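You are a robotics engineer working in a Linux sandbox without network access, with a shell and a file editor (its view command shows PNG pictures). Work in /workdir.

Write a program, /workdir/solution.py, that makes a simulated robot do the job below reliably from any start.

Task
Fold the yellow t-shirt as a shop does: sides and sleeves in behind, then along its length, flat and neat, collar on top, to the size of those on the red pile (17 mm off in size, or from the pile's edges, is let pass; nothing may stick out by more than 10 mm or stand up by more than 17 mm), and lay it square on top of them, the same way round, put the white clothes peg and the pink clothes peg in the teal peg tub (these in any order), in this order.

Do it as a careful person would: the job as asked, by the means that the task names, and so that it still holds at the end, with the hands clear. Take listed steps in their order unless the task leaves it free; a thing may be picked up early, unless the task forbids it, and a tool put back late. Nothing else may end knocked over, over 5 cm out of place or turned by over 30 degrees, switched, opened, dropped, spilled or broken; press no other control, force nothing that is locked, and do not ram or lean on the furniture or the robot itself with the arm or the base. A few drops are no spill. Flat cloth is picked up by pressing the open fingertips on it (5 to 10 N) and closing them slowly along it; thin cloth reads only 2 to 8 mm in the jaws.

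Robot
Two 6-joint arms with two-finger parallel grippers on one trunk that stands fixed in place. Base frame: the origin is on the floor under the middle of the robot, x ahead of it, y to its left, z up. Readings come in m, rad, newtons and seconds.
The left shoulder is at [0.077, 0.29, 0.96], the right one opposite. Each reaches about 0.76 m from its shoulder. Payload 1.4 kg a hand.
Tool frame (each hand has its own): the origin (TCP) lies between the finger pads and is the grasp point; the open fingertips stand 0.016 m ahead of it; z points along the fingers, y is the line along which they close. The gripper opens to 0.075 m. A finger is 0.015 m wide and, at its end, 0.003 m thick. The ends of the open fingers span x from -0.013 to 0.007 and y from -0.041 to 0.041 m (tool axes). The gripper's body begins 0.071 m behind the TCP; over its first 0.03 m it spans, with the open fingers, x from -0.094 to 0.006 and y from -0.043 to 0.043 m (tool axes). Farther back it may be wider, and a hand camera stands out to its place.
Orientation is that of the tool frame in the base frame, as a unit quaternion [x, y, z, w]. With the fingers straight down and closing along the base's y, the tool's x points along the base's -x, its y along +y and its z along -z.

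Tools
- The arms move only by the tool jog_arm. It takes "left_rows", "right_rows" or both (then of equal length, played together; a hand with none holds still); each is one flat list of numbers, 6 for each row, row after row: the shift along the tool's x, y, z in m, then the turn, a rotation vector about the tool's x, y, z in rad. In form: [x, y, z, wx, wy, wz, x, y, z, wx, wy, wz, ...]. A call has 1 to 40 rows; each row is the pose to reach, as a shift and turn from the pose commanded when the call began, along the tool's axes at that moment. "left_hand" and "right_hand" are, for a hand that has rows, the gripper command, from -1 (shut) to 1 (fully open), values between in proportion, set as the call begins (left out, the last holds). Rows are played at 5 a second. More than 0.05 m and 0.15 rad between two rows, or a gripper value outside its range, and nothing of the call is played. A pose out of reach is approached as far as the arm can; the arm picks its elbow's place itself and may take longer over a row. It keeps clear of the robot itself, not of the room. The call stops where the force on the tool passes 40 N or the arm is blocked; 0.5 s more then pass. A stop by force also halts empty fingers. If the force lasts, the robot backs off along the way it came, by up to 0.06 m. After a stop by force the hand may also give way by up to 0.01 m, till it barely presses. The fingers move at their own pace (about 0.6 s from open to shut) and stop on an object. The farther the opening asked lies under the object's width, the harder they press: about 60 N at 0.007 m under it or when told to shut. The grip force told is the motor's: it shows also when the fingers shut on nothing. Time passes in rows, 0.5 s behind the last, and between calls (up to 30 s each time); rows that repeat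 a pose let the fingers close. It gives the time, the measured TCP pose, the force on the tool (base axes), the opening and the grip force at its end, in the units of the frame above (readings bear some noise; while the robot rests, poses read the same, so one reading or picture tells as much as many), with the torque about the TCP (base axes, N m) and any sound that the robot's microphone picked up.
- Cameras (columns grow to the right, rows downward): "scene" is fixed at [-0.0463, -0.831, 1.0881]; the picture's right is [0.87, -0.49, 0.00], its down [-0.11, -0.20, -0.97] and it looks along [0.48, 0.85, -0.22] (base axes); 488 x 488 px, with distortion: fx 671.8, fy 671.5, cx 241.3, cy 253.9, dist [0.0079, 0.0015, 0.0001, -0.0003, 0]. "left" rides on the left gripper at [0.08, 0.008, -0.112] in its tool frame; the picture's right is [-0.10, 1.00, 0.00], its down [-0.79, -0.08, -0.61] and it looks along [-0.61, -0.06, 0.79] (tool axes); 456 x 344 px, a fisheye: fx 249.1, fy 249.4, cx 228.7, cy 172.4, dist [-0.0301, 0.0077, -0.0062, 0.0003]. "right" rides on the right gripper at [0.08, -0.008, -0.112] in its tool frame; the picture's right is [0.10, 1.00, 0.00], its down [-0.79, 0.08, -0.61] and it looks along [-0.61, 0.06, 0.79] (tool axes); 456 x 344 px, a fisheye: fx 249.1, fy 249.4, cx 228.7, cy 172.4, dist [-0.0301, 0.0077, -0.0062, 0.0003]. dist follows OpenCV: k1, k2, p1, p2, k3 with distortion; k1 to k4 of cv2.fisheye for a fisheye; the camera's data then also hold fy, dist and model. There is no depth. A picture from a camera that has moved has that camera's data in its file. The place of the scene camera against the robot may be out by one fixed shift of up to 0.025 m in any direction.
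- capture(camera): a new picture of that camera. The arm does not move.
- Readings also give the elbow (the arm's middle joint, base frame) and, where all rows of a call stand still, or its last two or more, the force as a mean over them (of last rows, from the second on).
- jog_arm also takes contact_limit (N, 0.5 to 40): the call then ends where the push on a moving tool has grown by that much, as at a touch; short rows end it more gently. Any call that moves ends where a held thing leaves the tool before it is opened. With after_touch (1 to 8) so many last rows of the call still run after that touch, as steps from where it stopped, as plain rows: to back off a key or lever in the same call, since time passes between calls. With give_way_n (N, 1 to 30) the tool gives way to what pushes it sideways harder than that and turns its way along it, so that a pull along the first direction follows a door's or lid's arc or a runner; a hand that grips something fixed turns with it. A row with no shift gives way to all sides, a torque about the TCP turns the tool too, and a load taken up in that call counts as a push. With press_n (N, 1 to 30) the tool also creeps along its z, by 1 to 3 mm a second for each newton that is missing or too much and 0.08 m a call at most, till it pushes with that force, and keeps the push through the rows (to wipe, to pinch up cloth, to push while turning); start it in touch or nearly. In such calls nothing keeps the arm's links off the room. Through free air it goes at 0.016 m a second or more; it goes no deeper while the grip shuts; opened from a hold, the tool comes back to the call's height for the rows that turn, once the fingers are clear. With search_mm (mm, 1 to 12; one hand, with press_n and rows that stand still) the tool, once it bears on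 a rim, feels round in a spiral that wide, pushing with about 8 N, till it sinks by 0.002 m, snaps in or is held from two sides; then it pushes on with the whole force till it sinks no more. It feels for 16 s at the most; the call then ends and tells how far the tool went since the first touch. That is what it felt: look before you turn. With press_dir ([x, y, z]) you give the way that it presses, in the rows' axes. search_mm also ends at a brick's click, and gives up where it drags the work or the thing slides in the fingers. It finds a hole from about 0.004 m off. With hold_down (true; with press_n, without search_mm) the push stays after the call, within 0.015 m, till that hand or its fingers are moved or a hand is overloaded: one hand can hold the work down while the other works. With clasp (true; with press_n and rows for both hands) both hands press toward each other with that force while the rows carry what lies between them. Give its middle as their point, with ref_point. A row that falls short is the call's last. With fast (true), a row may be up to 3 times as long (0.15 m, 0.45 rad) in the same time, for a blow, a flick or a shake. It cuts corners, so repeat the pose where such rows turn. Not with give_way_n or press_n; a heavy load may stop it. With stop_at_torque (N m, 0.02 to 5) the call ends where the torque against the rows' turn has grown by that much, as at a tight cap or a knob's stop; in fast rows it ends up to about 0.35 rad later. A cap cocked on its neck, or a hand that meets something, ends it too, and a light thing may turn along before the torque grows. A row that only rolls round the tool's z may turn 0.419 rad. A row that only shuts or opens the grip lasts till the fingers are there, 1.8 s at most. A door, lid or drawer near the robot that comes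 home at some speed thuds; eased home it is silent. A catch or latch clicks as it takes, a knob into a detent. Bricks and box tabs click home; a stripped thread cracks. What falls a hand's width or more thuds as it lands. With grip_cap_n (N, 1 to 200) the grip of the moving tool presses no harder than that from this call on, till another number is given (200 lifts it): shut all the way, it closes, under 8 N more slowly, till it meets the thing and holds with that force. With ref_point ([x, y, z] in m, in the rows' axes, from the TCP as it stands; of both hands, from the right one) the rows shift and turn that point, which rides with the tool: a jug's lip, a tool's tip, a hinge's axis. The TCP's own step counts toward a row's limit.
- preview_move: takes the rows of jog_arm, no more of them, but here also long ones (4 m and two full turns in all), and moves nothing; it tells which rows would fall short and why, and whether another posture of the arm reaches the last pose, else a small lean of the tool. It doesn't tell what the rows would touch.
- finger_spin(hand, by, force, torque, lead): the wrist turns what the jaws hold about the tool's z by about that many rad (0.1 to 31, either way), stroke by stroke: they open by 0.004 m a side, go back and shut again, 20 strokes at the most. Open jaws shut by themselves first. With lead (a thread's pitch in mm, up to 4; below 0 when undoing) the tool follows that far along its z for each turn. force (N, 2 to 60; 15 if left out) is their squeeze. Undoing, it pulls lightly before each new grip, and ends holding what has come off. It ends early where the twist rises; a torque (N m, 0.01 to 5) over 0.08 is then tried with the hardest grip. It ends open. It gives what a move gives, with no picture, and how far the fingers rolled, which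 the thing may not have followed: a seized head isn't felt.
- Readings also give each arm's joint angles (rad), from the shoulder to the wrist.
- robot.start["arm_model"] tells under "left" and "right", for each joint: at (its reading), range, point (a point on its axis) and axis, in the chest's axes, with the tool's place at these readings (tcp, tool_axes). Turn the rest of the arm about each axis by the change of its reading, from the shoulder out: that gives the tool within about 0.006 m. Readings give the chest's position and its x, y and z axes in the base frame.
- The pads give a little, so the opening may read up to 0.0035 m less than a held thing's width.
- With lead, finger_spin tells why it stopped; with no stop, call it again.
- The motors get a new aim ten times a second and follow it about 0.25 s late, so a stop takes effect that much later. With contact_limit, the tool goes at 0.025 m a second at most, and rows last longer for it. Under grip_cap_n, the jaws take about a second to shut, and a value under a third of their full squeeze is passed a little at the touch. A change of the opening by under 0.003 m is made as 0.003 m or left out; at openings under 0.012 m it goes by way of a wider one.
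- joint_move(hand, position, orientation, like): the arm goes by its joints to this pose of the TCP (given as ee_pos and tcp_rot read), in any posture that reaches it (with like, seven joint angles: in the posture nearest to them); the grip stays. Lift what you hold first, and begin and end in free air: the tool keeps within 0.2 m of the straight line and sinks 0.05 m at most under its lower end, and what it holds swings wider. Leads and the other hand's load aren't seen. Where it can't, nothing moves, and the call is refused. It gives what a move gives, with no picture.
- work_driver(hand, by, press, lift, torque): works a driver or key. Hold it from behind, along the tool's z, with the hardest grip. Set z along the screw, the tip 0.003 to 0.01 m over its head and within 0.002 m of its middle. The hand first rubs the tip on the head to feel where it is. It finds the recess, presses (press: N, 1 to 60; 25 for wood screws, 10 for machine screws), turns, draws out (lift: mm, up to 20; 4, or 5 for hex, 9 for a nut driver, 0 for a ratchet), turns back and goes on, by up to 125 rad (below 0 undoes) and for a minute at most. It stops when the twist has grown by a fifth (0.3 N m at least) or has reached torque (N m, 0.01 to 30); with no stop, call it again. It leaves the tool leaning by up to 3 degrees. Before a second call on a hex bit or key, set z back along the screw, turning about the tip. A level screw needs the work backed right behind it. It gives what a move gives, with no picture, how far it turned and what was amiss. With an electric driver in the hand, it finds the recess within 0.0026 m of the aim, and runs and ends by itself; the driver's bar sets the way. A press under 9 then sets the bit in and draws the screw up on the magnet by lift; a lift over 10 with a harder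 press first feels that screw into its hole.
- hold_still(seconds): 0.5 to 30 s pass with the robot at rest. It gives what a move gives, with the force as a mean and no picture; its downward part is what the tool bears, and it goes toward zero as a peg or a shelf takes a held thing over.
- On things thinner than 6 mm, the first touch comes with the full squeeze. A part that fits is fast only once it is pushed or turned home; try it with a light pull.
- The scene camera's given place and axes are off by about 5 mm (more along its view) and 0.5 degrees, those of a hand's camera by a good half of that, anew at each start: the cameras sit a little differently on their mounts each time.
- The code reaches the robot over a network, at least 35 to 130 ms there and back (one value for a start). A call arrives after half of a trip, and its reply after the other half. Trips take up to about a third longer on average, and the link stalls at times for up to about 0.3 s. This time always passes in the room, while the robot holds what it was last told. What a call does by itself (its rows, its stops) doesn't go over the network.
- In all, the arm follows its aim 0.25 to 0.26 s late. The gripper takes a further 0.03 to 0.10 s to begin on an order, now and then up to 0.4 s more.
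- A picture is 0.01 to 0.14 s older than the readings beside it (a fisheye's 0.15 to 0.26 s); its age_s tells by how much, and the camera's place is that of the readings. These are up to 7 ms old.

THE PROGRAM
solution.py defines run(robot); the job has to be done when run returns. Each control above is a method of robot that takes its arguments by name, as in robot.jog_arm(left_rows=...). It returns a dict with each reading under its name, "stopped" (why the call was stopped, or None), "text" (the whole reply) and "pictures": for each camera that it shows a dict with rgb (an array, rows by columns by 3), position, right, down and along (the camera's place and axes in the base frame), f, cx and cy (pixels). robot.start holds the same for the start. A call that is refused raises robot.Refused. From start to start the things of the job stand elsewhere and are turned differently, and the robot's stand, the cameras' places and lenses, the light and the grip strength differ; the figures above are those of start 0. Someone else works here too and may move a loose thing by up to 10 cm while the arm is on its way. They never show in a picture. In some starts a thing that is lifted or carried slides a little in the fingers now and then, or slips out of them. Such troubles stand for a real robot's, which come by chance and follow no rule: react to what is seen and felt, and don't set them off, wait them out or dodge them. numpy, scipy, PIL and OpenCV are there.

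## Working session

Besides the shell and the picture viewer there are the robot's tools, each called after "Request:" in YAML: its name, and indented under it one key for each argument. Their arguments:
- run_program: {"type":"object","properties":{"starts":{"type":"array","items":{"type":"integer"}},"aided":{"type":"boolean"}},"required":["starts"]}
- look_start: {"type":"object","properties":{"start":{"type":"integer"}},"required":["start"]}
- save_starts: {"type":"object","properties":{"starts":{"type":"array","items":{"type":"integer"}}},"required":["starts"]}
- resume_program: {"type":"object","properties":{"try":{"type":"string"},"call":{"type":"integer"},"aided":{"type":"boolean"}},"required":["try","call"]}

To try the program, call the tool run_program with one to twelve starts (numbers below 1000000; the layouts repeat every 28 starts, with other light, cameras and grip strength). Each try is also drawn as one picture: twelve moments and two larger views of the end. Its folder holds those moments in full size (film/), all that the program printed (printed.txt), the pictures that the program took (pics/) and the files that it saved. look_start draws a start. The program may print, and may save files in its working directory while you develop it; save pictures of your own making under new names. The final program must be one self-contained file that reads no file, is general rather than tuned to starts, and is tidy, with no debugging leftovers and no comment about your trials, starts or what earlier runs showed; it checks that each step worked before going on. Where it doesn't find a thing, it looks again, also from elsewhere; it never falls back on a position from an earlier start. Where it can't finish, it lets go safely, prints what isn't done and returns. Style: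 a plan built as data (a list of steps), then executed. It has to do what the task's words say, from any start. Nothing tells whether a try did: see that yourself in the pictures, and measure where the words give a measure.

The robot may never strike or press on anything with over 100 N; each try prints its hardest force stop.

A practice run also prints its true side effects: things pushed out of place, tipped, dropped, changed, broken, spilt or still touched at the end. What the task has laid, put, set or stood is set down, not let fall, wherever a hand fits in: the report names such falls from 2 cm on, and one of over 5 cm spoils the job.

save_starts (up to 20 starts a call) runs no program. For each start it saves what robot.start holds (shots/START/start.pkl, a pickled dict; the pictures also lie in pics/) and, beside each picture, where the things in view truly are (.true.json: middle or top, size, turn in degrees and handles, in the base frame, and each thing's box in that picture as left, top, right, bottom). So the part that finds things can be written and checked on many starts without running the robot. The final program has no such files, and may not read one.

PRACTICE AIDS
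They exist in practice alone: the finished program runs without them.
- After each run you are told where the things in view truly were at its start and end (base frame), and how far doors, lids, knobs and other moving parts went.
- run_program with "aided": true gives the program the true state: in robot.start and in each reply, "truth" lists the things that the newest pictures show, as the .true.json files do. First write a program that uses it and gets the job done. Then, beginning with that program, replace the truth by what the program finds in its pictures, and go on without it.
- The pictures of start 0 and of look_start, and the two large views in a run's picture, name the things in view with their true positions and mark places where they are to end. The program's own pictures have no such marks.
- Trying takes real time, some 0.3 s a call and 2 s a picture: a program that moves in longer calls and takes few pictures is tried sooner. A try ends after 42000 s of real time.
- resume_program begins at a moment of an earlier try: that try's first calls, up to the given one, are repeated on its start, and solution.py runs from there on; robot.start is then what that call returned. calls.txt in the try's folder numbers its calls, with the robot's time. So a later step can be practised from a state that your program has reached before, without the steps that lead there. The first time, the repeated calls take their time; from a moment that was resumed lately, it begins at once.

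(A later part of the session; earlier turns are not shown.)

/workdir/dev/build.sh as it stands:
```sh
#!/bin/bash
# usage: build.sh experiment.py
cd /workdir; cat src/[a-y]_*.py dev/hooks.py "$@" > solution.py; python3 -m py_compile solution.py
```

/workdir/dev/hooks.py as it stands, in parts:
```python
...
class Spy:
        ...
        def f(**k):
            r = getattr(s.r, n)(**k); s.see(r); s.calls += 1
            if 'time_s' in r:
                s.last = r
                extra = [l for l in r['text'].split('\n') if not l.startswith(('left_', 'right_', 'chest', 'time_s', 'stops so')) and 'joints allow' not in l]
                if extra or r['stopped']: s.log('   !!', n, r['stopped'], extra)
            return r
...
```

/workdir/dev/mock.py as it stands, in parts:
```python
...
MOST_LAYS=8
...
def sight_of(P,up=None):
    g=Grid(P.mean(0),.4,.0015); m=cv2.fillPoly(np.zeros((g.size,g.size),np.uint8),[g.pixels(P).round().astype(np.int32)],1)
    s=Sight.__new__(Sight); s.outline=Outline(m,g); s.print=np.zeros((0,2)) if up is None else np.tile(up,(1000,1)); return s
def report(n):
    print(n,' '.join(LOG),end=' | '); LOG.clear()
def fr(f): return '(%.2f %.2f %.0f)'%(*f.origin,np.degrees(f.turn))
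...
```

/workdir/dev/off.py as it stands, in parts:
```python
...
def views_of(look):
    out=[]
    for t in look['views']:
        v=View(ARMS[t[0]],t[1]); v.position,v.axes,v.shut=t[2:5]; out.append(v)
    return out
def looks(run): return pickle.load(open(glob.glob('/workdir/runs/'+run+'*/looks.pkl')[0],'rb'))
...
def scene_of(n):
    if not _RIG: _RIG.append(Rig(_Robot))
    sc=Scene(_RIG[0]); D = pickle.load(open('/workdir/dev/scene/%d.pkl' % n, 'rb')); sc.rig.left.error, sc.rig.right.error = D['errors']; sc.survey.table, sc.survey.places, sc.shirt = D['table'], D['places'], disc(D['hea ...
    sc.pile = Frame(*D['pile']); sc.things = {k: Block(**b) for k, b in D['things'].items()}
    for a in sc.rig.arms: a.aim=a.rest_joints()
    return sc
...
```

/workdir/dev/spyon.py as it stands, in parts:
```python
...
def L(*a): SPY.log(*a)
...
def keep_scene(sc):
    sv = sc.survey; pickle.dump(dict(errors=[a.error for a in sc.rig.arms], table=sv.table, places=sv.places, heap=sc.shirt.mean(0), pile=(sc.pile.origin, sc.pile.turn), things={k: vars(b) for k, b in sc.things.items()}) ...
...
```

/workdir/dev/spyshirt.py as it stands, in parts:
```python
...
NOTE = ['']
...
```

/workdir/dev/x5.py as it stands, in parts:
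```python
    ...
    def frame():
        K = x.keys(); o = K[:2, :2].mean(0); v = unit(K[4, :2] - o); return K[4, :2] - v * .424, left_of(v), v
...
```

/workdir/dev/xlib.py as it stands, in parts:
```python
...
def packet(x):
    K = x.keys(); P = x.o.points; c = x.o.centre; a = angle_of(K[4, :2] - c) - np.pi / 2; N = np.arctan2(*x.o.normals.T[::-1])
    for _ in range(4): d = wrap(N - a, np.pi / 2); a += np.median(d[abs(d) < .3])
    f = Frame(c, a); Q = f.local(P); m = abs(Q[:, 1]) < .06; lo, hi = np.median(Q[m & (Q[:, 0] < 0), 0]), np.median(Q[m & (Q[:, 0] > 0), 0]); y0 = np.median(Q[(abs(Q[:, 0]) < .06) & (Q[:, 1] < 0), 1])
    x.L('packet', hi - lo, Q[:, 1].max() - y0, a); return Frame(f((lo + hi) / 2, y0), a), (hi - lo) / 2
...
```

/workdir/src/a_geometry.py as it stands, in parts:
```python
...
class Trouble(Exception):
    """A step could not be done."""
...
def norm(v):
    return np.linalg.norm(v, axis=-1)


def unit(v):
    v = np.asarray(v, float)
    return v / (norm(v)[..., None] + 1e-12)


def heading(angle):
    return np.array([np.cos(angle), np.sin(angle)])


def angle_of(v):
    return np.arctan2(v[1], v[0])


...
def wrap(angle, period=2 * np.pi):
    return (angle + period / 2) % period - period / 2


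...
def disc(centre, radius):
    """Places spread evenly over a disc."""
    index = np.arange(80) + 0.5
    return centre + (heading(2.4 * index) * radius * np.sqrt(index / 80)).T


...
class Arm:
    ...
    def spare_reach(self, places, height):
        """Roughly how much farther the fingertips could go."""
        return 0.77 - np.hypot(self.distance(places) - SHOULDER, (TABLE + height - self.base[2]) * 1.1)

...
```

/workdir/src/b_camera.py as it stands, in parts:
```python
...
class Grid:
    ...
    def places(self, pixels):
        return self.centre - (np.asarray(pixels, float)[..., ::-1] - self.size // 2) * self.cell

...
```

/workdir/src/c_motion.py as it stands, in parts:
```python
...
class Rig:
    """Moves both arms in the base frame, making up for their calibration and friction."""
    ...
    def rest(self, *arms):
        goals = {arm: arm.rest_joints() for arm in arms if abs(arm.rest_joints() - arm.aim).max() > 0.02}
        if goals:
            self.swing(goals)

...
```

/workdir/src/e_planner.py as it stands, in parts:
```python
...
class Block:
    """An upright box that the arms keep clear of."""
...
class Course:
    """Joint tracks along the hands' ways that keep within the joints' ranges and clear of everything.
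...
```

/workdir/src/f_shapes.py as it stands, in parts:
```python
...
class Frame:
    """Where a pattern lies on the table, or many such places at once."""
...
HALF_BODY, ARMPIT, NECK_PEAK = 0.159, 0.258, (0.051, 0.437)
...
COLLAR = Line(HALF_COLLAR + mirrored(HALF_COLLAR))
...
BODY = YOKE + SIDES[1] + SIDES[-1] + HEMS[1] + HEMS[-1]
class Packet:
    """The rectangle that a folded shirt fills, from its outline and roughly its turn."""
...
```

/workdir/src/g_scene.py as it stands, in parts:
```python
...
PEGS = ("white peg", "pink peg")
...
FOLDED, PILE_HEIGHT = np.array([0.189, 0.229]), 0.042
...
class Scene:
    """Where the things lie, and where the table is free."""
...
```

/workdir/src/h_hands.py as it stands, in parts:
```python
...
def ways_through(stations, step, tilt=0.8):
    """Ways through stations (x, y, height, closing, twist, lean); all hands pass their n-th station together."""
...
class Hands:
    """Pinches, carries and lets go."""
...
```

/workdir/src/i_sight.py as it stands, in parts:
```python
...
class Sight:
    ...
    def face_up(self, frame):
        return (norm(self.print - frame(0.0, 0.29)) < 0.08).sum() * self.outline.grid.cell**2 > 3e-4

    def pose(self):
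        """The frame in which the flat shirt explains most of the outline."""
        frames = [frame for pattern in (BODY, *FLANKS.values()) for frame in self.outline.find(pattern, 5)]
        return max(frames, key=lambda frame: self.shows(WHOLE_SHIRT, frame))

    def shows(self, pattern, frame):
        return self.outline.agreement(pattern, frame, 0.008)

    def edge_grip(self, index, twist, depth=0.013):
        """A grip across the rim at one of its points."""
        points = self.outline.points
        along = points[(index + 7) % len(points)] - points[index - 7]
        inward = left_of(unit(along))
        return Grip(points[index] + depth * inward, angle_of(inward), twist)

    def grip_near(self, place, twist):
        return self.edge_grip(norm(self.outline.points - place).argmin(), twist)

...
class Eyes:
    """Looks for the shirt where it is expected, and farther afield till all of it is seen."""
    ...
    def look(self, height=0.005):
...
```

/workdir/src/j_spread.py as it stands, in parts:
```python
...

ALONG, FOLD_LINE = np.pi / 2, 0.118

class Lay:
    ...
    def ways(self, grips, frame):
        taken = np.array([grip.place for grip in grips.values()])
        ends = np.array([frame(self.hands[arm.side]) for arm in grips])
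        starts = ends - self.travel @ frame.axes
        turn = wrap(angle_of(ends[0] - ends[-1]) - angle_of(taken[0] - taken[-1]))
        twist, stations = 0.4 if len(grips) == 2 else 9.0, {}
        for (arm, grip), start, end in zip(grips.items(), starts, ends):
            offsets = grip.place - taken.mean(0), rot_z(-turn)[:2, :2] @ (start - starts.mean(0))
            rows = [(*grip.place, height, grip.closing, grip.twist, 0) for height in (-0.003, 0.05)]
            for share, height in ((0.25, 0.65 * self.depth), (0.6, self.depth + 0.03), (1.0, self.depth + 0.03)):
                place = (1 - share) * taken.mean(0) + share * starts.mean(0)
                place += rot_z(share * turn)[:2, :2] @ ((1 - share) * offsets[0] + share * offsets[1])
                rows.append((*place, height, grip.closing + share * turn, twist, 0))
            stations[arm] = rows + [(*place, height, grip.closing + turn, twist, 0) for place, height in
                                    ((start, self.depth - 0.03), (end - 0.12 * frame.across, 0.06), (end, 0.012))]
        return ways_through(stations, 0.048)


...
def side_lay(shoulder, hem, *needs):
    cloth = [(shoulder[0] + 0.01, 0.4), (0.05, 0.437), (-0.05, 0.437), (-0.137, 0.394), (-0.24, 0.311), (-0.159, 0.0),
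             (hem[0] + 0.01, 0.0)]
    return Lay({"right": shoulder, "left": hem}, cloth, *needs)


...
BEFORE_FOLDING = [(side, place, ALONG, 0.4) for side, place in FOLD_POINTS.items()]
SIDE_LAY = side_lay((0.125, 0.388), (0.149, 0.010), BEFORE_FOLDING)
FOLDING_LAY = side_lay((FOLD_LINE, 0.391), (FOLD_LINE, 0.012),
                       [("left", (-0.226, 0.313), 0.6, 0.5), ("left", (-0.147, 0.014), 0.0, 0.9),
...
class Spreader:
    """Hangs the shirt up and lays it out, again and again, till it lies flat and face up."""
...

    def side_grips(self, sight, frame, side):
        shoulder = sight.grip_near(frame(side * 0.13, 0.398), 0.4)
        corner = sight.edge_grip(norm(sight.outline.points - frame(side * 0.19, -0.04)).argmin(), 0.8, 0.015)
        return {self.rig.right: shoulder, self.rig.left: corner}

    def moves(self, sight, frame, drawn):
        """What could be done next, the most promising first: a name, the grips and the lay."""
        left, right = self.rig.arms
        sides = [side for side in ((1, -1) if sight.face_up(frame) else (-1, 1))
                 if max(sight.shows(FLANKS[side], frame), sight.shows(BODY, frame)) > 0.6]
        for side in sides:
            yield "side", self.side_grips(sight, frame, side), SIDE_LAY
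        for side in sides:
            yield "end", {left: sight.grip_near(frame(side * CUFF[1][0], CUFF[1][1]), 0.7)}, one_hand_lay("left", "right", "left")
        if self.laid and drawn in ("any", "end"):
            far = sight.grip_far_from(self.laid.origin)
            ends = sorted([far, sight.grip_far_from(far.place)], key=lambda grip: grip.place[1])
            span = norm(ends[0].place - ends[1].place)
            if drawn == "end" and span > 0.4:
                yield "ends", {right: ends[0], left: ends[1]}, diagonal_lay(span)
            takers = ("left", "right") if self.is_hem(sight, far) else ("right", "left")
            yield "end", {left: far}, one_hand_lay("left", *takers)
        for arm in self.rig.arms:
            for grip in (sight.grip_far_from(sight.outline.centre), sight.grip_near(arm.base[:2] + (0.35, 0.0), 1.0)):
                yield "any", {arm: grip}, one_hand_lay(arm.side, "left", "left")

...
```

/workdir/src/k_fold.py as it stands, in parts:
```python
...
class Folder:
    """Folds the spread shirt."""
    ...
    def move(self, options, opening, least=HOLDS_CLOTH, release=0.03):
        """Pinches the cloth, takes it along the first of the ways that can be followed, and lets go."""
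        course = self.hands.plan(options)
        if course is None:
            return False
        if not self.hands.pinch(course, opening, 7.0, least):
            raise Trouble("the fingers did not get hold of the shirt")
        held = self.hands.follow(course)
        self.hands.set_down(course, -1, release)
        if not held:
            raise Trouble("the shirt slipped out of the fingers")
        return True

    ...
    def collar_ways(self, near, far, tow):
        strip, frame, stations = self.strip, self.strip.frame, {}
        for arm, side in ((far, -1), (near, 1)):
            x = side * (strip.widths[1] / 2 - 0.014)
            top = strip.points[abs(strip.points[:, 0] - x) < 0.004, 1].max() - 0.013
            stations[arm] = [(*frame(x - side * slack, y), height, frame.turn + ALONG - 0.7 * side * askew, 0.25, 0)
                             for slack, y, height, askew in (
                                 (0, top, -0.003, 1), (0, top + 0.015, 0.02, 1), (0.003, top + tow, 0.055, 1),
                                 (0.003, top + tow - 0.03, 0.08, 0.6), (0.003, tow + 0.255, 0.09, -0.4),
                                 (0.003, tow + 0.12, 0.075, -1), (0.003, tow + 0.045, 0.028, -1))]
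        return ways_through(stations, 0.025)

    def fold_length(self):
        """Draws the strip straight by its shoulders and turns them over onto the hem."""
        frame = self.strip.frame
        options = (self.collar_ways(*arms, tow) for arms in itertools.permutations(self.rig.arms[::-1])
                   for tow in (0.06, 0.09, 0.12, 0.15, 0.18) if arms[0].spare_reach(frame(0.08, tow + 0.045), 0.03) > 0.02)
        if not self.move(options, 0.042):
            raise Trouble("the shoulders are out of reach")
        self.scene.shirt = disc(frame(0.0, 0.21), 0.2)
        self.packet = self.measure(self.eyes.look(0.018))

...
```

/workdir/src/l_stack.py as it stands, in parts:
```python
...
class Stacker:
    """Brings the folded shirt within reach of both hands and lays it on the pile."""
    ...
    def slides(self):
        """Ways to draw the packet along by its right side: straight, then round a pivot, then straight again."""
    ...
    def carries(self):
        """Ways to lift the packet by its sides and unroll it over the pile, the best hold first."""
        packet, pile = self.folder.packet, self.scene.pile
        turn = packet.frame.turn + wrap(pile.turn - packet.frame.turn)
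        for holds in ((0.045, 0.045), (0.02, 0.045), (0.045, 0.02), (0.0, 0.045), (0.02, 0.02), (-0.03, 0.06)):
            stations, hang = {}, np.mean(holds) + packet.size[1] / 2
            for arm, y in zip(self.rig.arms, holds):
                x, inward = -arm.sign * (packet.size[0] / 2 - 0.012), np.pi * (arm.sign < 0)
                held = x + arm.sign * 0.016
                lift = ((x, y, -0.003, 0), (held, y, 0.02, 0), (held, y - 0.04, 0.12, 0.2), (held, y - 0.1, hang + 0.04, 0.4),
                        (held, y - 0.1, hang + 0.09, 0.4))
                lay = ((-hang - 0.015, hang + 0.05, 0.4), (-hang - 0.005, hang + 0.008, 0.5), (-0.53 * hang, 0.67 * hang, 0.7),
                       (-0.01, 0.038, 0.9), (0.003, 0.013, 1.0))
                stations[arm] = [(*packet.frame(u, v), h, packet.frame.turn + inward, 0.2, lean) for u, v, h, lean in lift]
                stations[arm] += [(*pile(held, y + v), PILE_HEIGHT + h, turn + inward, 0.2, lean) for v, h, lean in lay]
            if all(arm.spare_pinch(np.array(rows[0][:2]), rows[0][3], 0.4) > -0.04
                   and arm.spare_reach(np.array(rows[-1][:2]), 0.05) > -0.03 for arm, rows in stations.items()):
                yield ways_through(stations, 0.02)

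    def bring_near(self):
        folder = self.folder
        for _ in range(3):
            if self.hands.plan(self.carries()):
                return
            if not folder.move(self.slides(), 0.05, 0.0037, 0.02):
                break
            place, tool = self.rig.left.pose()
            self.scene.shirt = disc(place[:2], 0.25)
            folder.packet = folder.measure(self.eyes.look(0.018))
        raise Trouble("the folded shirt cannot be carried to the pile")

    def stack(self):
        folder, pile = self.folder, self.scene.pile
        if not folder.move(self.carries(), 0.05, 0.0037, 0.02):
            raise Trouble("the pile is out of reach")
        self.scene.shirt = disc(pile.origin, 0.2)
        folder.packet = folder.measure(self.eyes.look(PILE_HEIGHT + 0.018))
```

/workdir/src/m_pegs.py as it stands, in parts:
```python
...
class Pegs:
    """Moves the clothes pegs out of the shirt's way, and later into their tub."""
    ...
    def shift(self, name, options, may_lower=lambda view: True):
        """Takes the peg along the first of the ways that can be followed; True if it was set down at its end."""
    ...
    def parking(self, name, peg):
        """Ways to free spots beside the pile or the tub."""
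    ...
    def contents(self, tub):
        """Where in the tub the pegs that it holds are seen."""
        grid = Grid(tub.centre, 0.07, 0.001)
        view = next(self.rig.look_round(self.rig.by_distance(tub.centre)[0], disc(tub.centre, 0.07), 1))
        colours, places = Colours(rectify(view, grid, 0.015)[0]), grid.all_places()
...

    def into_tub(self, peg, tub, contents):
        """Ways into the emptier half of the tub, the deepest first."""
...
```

View /workdir/pics/tmp.png

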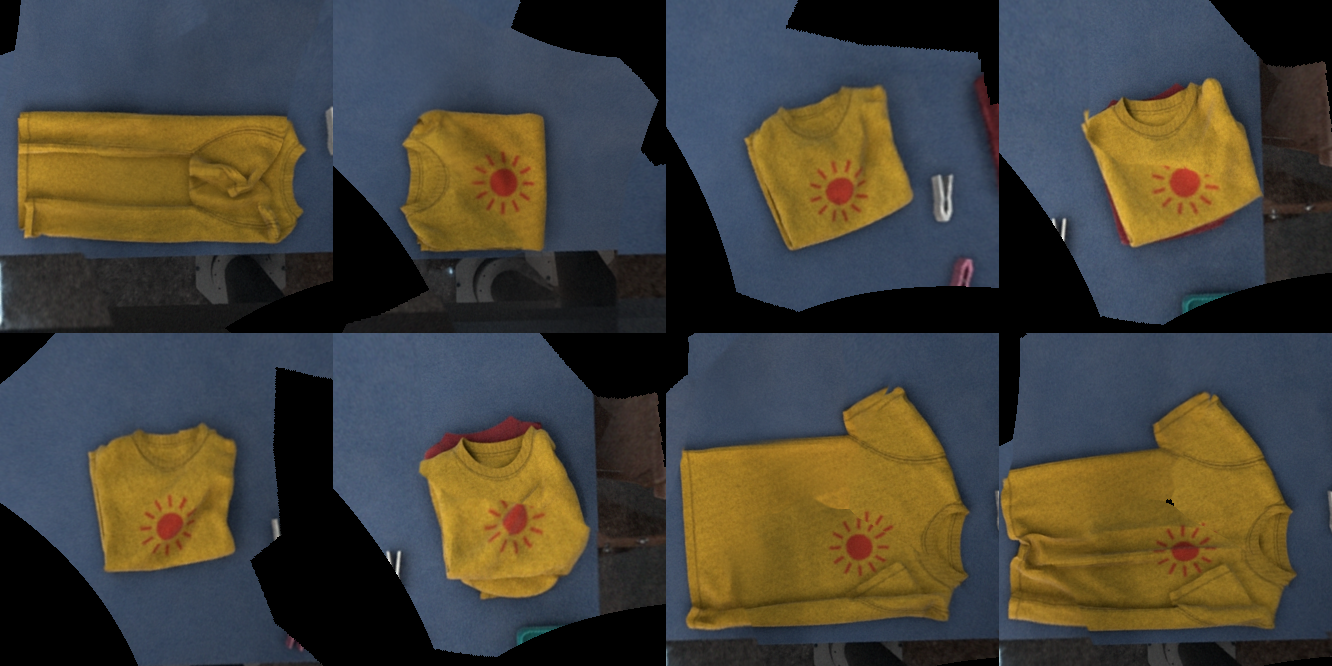

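```bash
cd /workdir && python3 - <<'E'
p='/workdir/src/k_fold.py'; s=open(p).read()
a=s.index("        self.scene.shirt = disc(frame(0.0, 0.21), 0.2)")
s=s[:a]+'''        self.measure(course.ways[0].places[-1, :2] + 0.07 * frame.up - 0.08 * frame.across, frame.turn + np.pi, 0.0)

    def measure(self, place, turn, height):
        self.scene.shirt = disc(place, 0.19)
        self.sight = self.eyes.look(height + 0.015)
        self.packet = Packet(self.sight.outline, turn)
        if abs(self.packet.size - FOLDED).max() > 0.04:
            raise Trouble("the folded shirt is not of the pile's size")


'''
s=s.replace('''        if not self.move(options, 0.042):
''','''        course = self.move(options, 0.042)
        if not course:
''').replace("((far, -1), (near, 1))","((near, 1), (far, -1))")
s=s.replace('''        if course is None:
            return False''','''        if course is None:
            return None''').replace('''the fingers")
        return True''','''the fingers")
        return course''')
open(p,'w').write(s)
p='/workdir/src/l_stack.py'; s=open(p).read()
s=s.replace('''            if not folder.move(self.slides(), 0.05, 0.0037, 0.02):
                break
            place, tool = self.rig.left.pose()
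            self.scene.shirt = disc(place[:2], 0.25)
            folder.packet = folder.measure(self.eyes.look(0.018))
''','''            course = folder.move(self.slides(), 0.05, 0.0025, 0.02)
            if not course:
                break
            way = course.ways[0]
            folder.measure(way.places[-1, :2] + 0.075 * heading(way.closing[-1]), way.closing[-1] - np.pi, 0.0)
''').replace('''        self.scene.shirt = disc(pile.origin, 0.2)
        folder.packet = folder.measure(self.eyes.look(PILE_HEIGHT + 0.018))
''','''        folder.measure(pile.origin, pile.turn, PILE_HEIGHT)
''').replace("0.05, 0.0037","0.05, 0.0025")
s=s.replace("yield ways_through(stations, 0.02)","yield ways_through(stations, np.array([15, 25, 25, 25, 22, 7, 20, 20, 12]) / 1000)")
open(p,'w').write(s)
p='/workdir/src/i_sight.py'; s=open(p).read()
s=s.replace("frame(0.0, 0.29)","frame(0.0, 0.283)")
open(p,'w').write(s)
E
cat > src/y_plan.py <<'E'
# ---------------------------------------------------------------- the plan

MOST_FRESH_STARTS = 4


class Step:
    """One step of the plan. If it fails and `again` names an earlier step, the plan goes on from there."""

    def __init__(self, name, action, *arguments, again=None):
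        self.name, self.action, self.arguments, self.again = name, action, arguments, again


def make_plan(rig):
    scene = Scene(rig)
    hands, eyes = Hands(rig, scene), Eyes(rig, scene)
    pegs = Pegs(rig, scene, hands)
    folder = Folder(rig, scene, hands, eyes, Spreader(rig, scene, hands, eyes))
    stacker = Stacker(rig, scene, hands, eyes, folder)
    spread = "spread the shirt"
    return [Step("find the things", scene.explore),
            *(Step(f"move the {peg} aside", pegs.clear_away, peg) for peg in PEGS),
            Step(spread, folder.spread),
            Step("fold in the first side", folder.fold_first_side, again=spread),
            Step("fold in the second side", folder.fold_second_side, again=spread),
            Step("fold it along its length", folder.fold_length, again=spread),
            Step("bring it near the pile", stacker.bring_near, again=spread),
            Step("lay it on the pile", stacker.stack, again=spread),
            *(Step(f"put the {peg} in the tub", pegs.put_in_tub, peg) for peg in PEGS)]


def execute(plan):
    """Does the steps in their order; gives those that are not done."""
    names, index, fresh_starts = [step.name for step in plan], 0, 0
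    while index < len(plan):
        step = plan[index]
        try:
            step.action(*step.arguments)
            index += 1
        except Trouble as trouble:
            print(f"{step.name}: {trouble}")
            if step.again is None or fresh_starts == MOST_FRESH_STARTS:
                break
            index, fresh_starts = names.index(step.again), fresh_starts + 1
    return names[index:]


def run(robot):
    rig = Rig(robot)
    left_undone = execute(make_plan(rig))
    for arm in rig.arms:
        rig.rest(arm)
    print("Not done: " + ", ".join(left_undone) if left_undone else "Done.")
E
cat > dev/mock2.py <<'E'
st=Stacker(rig,sc,hands,eyes,fo)
eyes.look=lambda *a: sight_of(Frame(Course.last.ways[0].places[-1,:2],Course.last.ways[0].closing[-1]-np.pi)(np.array([(-.176,-.1),(.012,-.1),(.012,.13),(-.176,.13)])))
st.bring_near(); report('I'+fr(fo.packet.frame))
E
cat >> dev/spyshirt.py <<'E'
MOST_FRESH_STARTS = 0
_run, _plan = run, make_plan
def print(*a): L('PRINT', *a)
def make_plan(rig):
    plan = _plan(rig)
    for st in plan:
        def act(*a, st=st, f=st.action):
            L('STEP', st.name); NOTE[0] = f.__name__.replace('fold_', ''); f(*a)
            if f.__name__ in ('explore', 'clear_away'): keep_scene(getattr(f.__self__, 'scene', f.__self__))
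        st.action = act
    return plan
def run(robot):
    global SPY
    SPY = Spy(robot); _run(SPY)
E
(python3 dev/mock.py 0 1 3 4 6 8 12 22 25 26 5 15 > /tmp/m1 2>&1 & python3 dev/mock.py 19 20 21 24 11 13 14 16 17 2 18 > /tmp/m2 2>&1; wait; cat /tmp/m1 /tmp/m2 | sed -E 's/L\([^|]*\| R\([^|]*\| //')
```

```text
 0: C(0.70 0.01 5) rl3 | D(0.70 0.01 5) rl!7 rl!7 rl!8 rl!10 rl!8 | TROUBLE the line of the first fold is out of reach  | 10s
 1: C(0.66 0.05 5) rl3 | D(0.53 0.46 165) rl0 | F(0.46 0.47 174) lr1 | G lr!16 l0 l0 | H(0.44 0.27 354) rl1 | I(0.47 0.13 294) l0 lr1 | 11s
 3: C(0.71 -0.10 9) rl0 | D(0.49 0.29 174) rl0 | F(0.44 0.40 179) lr0 | G lr!7 l0 l0 | H(0.43 0.22 359) rl1 | I(0.50 0.08 299) l0 lr0 | 11s
 4: C(0.68 0.00 5) rl1 | D(0.50 0.43 170) rl1 | F(0.46 0.45 174) lr1 | G lr!11 l0 l0 | H(0.44 0.27 354) rl1 | I(0.49 0.10 286) l0 lr0 | 11s
 6: C(0.75 -0.12 9) rl4 | D(0.53 0.28 174) rl0 | TROUBLE the line of the first fold is out of reach lr!4 lr!4 lr!4 lr!4 lr!4 | 8s
 8: C(0.68 0.00 5) rl2 | D(0.50 0.43 170) rl1 | F(0.46 0.45 174) lr0 | G lr!13 l0 l0 | H(0.44 0.27 354) rl1 | I(0.49 0.10 286) l0 lr0 | 8s
 12: C(0.61 0.05 0) rl!4 rl!7 rl0 | D(0.51 0.47 165) rl0 | F(0.45 0.50 174) lr2 | G lr!17 l0 l0 | H(0.42 0.29 354) rl0 | I(0.45 0.16 294) l0 lr1 | 10s
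 22: C(0.66 0.01 0) rl!4 rl2 | D(0.55 0.45 165) rl!7 rl!7 rl0 | F(0.50 0.44 174) lr0 | G lr!19 l0 l0 | H(0.47 0.20 354) rl!6 rl!6 rl!6 rl!6 rl!6 lr!23 lr!5 lr2 | I(0.51 0.12 286) l0 lr0 | 13s
 25: C(0.64 0.05 5) rl!4 rl1 | D(0.49 0.46 170) rl0 | F(0.45 0.49 174) lr1 | G lr!15 l0 l0 | H(0.42 0.28 354) rl0 | I(0.45 0.15 294) l0 lr0 | 10s
 26: C(0.74 -0.14 9) rl0 | D(0.51 0.26 174) rl0 | F(0.46 0.38 179) lr0 | G lr!10 l0 l1 | H(0.46 0.20 359) rl1 | I(0.52 0.03 290) l1 lr!8 lr1 | 10s
 5: C(0.59 0.18 14) rl1 | D(0.51 0.64 147) rl!8 rl!9 rl!7 rl3 | TROUBLE the line of the first fold is out of reach lr!9 lr!9 lr!9 lr!9 lr!9 | 11s
 15: C(0.50 0.15 9) rl0 | D(0.50 0.15 9) rl!7 rl!7 rl!7 rl!7 rl!7 | TROUBLE the line of the first fold is out of reach  | 5s
 19: C(0.73 -0.05 9) rl3 | D(0.51 0.31 174) rl1 | F(0.46 0.39 179) lr1 | G lr!12 l0 l0 | H(0.46 0.21 359) rl1 | I(0.52 0.04 290) l0 lr0 | 11s
 20: C(0.68 0.04 9) rl2 | D(0.50 0.43 170) rl0 | F(0.49 0.47 170) lr0 | G lr!13 l0 l0 | H(0.45 0.27 350) rl1 | I(0.49 0.12 290) l0 lr0 | 9s
 21: C(0.65 0.04 5) rl0 | D(0.49 0.43 170) rl2 | F(0.45 0.47 174) lr0 | G lr!14 l0 l0 | H(0.42 0.27 354) rl0 | I(0.48 0.12 294) l0 lr0 | 9s
 24: C(0.70 -0.04 5) rl2 | D(0.53 0.38 170) rl0 | F(0.49 0.41 174) lr0 | G lr!12 l0 l0 | H(0.47 0.23 354) rl1 | I(0.51 0.06 286) l0 lr!9 lr1 | 10s
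 11: C(0.57 0.14 14) rl0 | D(0.39 0.54 174) rl0 | F(0.36 0.53 179) lr0 | G lr!13 l0 l0 | H(0.35 0.32 359) rl1 | I(0.42 0.17 299) l0 lr!7 lr!7 lr1 | 10s
 13: C(0.60 0.01 358) rl0 | D(0.45 0.50 170) rl0 | F(0.42 0.49 174) lr0 | G lr!10 l0 l0 | H(0.40 0.28 354) rl0 | TROUBLE the folded shirt cannot be carried to the pile l0 lr!14 lr!14 lr!7 lr!14 lr!7 l0 lr!14 lr!14 lr!7 lr!14 lr!7 l0 | 17s
 14: C(0.76 -0.16 5) rl0 | D(0.76 -0.16 5) rl!13 rl!13 rl!13 rl!13 rl!13 | TROUBLE the line of the first fold is out of reach  | 8s
 16: C(0.60 0.11 9) rl0 | D(0.44 0.51 170) rl0 | F(0.41 0.50 174) lr0 | G lr!10 l0 l0 | H(0.39 0.29 354) rl0 | TROUBLE the folded shirt cannot be carried to the pile l0 lr!17 lr!17 l0 lr!17 lr!17 l0 | 12s
 17: C(0.56 0.08 0) rl0 | D(0.39 0.54 174) rl0 | F(0.36 0.51 179) lr1 | G lr!9 l0 l0 | H(0.35 0.30 359) rl0 | I(0.42 0.16 299) l0 lr!9 lr!9 lr4 | 11s
 2: C(0.56 0.11 9) rl0 | D(0.59 0.55 128) rl1 | F(0.41 0.61 170) lr0 | G lr!25 l0 l0 | TROUBLE the shoulders are out of reach lr!105 lr!80 lr!55 lr!31 lr!8 | 10s
 18: C(0.54 0.21 14) rl0 | D(0.54 0.21 14) rl!32 rl!39 rl!10 rl!39 rl!39 | TROUBLE the line of the first fold is out of reach  | 8s
```

```bash
cd /workdir && python3 - <<'E'
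p='/workdir/src/j_spread.py'; s=open(p).read()
s=s.replace('''        turn = wrap(angle_of(ends[0]''','''        for i, arm in enumerate(grips):
            starts += unit(arm.base[:2] - starts[i]) * max(0.015 - arm.spare_reach(starts[i], self.depth + 0.03), 0)
        turn = wrap(angle_of(ends[0]''')
s=s.replace('''    def side_grips(self, sight, frame, side):
        shoulder = sight.grip_near(frame(side * 0.13, 0.398), 0.4)
        corner = sight.edge_grip(norm(sight.outline.points - frame(side * 0.19, -0.04)).argmin(), 0.8, 0.015)
        return {self.rig.right: shoulder, self.rig.left: corner}

''','')
s=s.replace('''        for side in sides:
            yield "side", self.side_grips(sight, frame, side), SIDE_LAY
''','''        for (x, y), side in itertools.product(((0.13, 0.398), (0.09, 0.415), (0.055, 0.43)), sides):
            grips = {right: sight.grip_near(frame(side * x, y), 0.4), left: sight.grip_near(frame(side * 0.19, -0.04), 0.8)}
            yield "side", grips, side_lay((0.125, np.hypot(HALF_BODY - x, y) - 0.012), (0.149, 0.01), BEFORE_FOLDING)
''').replace("SIDE_LAY = side_lay((0.125, 0.388), (0.149, 0.010), BEFORE_FOLDING)\n","").replace("ALONG, FOLD_LINE = np.pi / 2, 0.118","ALONG, FOLD_LINE, MOST_LAYS = np.pi / 2, 0.118, 16")
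open(p,'w').write(s)
p='/workdir/dev/mock.py'; s=open(p).read()
s=s.replace("SIDE_LAY","side_lay((.125,.388),(.149,.01),BEFORE_FOLDING)")
open(p,'w').write(s)
E
(python3 dev/mock.py 0 6  > /tmp/m1 2>&1 & python3 dev/mock.py 22 14 > /tmp/m2 2>&1; wait; cat /tmp/m1 /tmp/m2 | sed -E 's/L\([^|]*\| R\([^|]*\| //')
cat > /tmp/a.py <<'E'
exec(open('/workdir/dev/mock.py').read().split("if __name__")[0])
sc=scene_of(3); rig=sc.rig; hands=Hands(rig,sc); eyes=Eyes(rig,sc); sp=Spreader(rig,sc,hands,eyes); sp.is_hem=lambda *a:True
sc.survey.table[1]=.2; sc.things['others'].centre[1]+=.15
for run in ('009','011','012','013'):
    for lk in looks(run):
        rig.look_at=lambda *a: views_of(lk); sc.shirt=disc(lk['c'],.2); t=time.time()
        try: s=eyes.look()
        except Trouble as e: print(e); continue
        f=s.pose(); sp.laid=Frame(s.outline.points[0],0); M=list(sp.moves(s,f,'end'))
        print(run,round(s.outline.area,3),s.face_up(f),[round(s.shows(p, f), 2).item() for p in (COLLAR, FLANKS[1], FLANKS[-1], BODY)],norm(f(0,.42)-lk['K'][4,:2]).round(2),M[0][0],'%.1f'%(time.time()-t))
pg=Pegs(rig,sc,hands); peg=Block((.4,.1),.3,(.035,.01),.756); sc.things['white peg']=peg; rig.snap=lambda a: views_of(lk)[0]
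print(pg.shift('white peg',pg.parking('white peg',peg)),pg.shift('white peg',pg.into_tub(peg,sc.things['tub'],{}),pg.tub_is_below),pg.contents(sc.things['tub']))
E
python3 /tmp/a.py
```

```text
 0: C(0.70 0.01 5) rl3 | D(0.53 0.45 170) rl!7 rl!7 rl0 | F(0.50 0.43 174) lr0 | G lr!17 l0 l1 | H(0.48 0.25 354) rl1 | I(0.50 0.10 286) l0 lr0 | 10s
 6: C(0.75 -0.12 9) rl4 | D(0.53 0.28 174) rl0 | TROUBLE the line of the first fold is out of reach lr!4 lr!4 lr!4 lr!4 lr!4 | 8s
 22: C(0.66 0.01 0) rl!4 rl2 | D(0.55 0.45 165) rl!7 rl!7 rl0 | F(0.50 0.44 174) lr0 | G lr!19 l0 l0 | H(0.47 0.20 354) rl!6 rl!6 rl!6 rl!6 rl!6 lr!23 lr!5 lr2 | I(0.51 0.12 286) l0 lr0 | 15s
 14: C(0.76 -0.16 5) rl0 | D(0.76 -0.16 5) rl!13 rl!13 rl!13 rl!13 rl!13 | TROUBLE the line of the first fold is out of reach  | 7s009 0.104 False [0.0, 0.37, 0.53, 0.67] 0.2 side 0.4
009 0.137 False [0.84, 0.68, 0.7, 0.95] 0.01 side 0.4
009 0.138 False [0.96, 0.67, 0.7, 0.96] 0.01 side 0.6
011 0.136 False [0.93, 0.65, 0.68, 0.93] 0.01 side 0.2
011 0.13 False [0.82, 0.59, 0.55, 0.92] 0.0 side 0.4
011 0.127 False [0.53, 0.41, 0.57, 0.81] 0.01 side 0.4
011 0.119 False [0.35, 0.16, 0.54, 0.65] 0.05 side 0.4
012 0.117 False [0.0, 0.53, 0.27, 0.59] 0.08 ends 0.4
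013 0.132 False [0.91, 0.56, 0.56, 0.93] 0.0 side 0.4
013 0.121 True [0.57, 0.09, 0.81, 0.65] 0.02 side 0.5
013 0.118 True [0.9, 0.11, 0.83, 0.62] 0.01 side 0.4
True True {'white peg': array([ 0.3836444 , -0.37287802])}
```

```bash
cd /workdir
bash dev/build.sh dev/spyon.py dev/spyshirt.py
```

```text
(no output)
```

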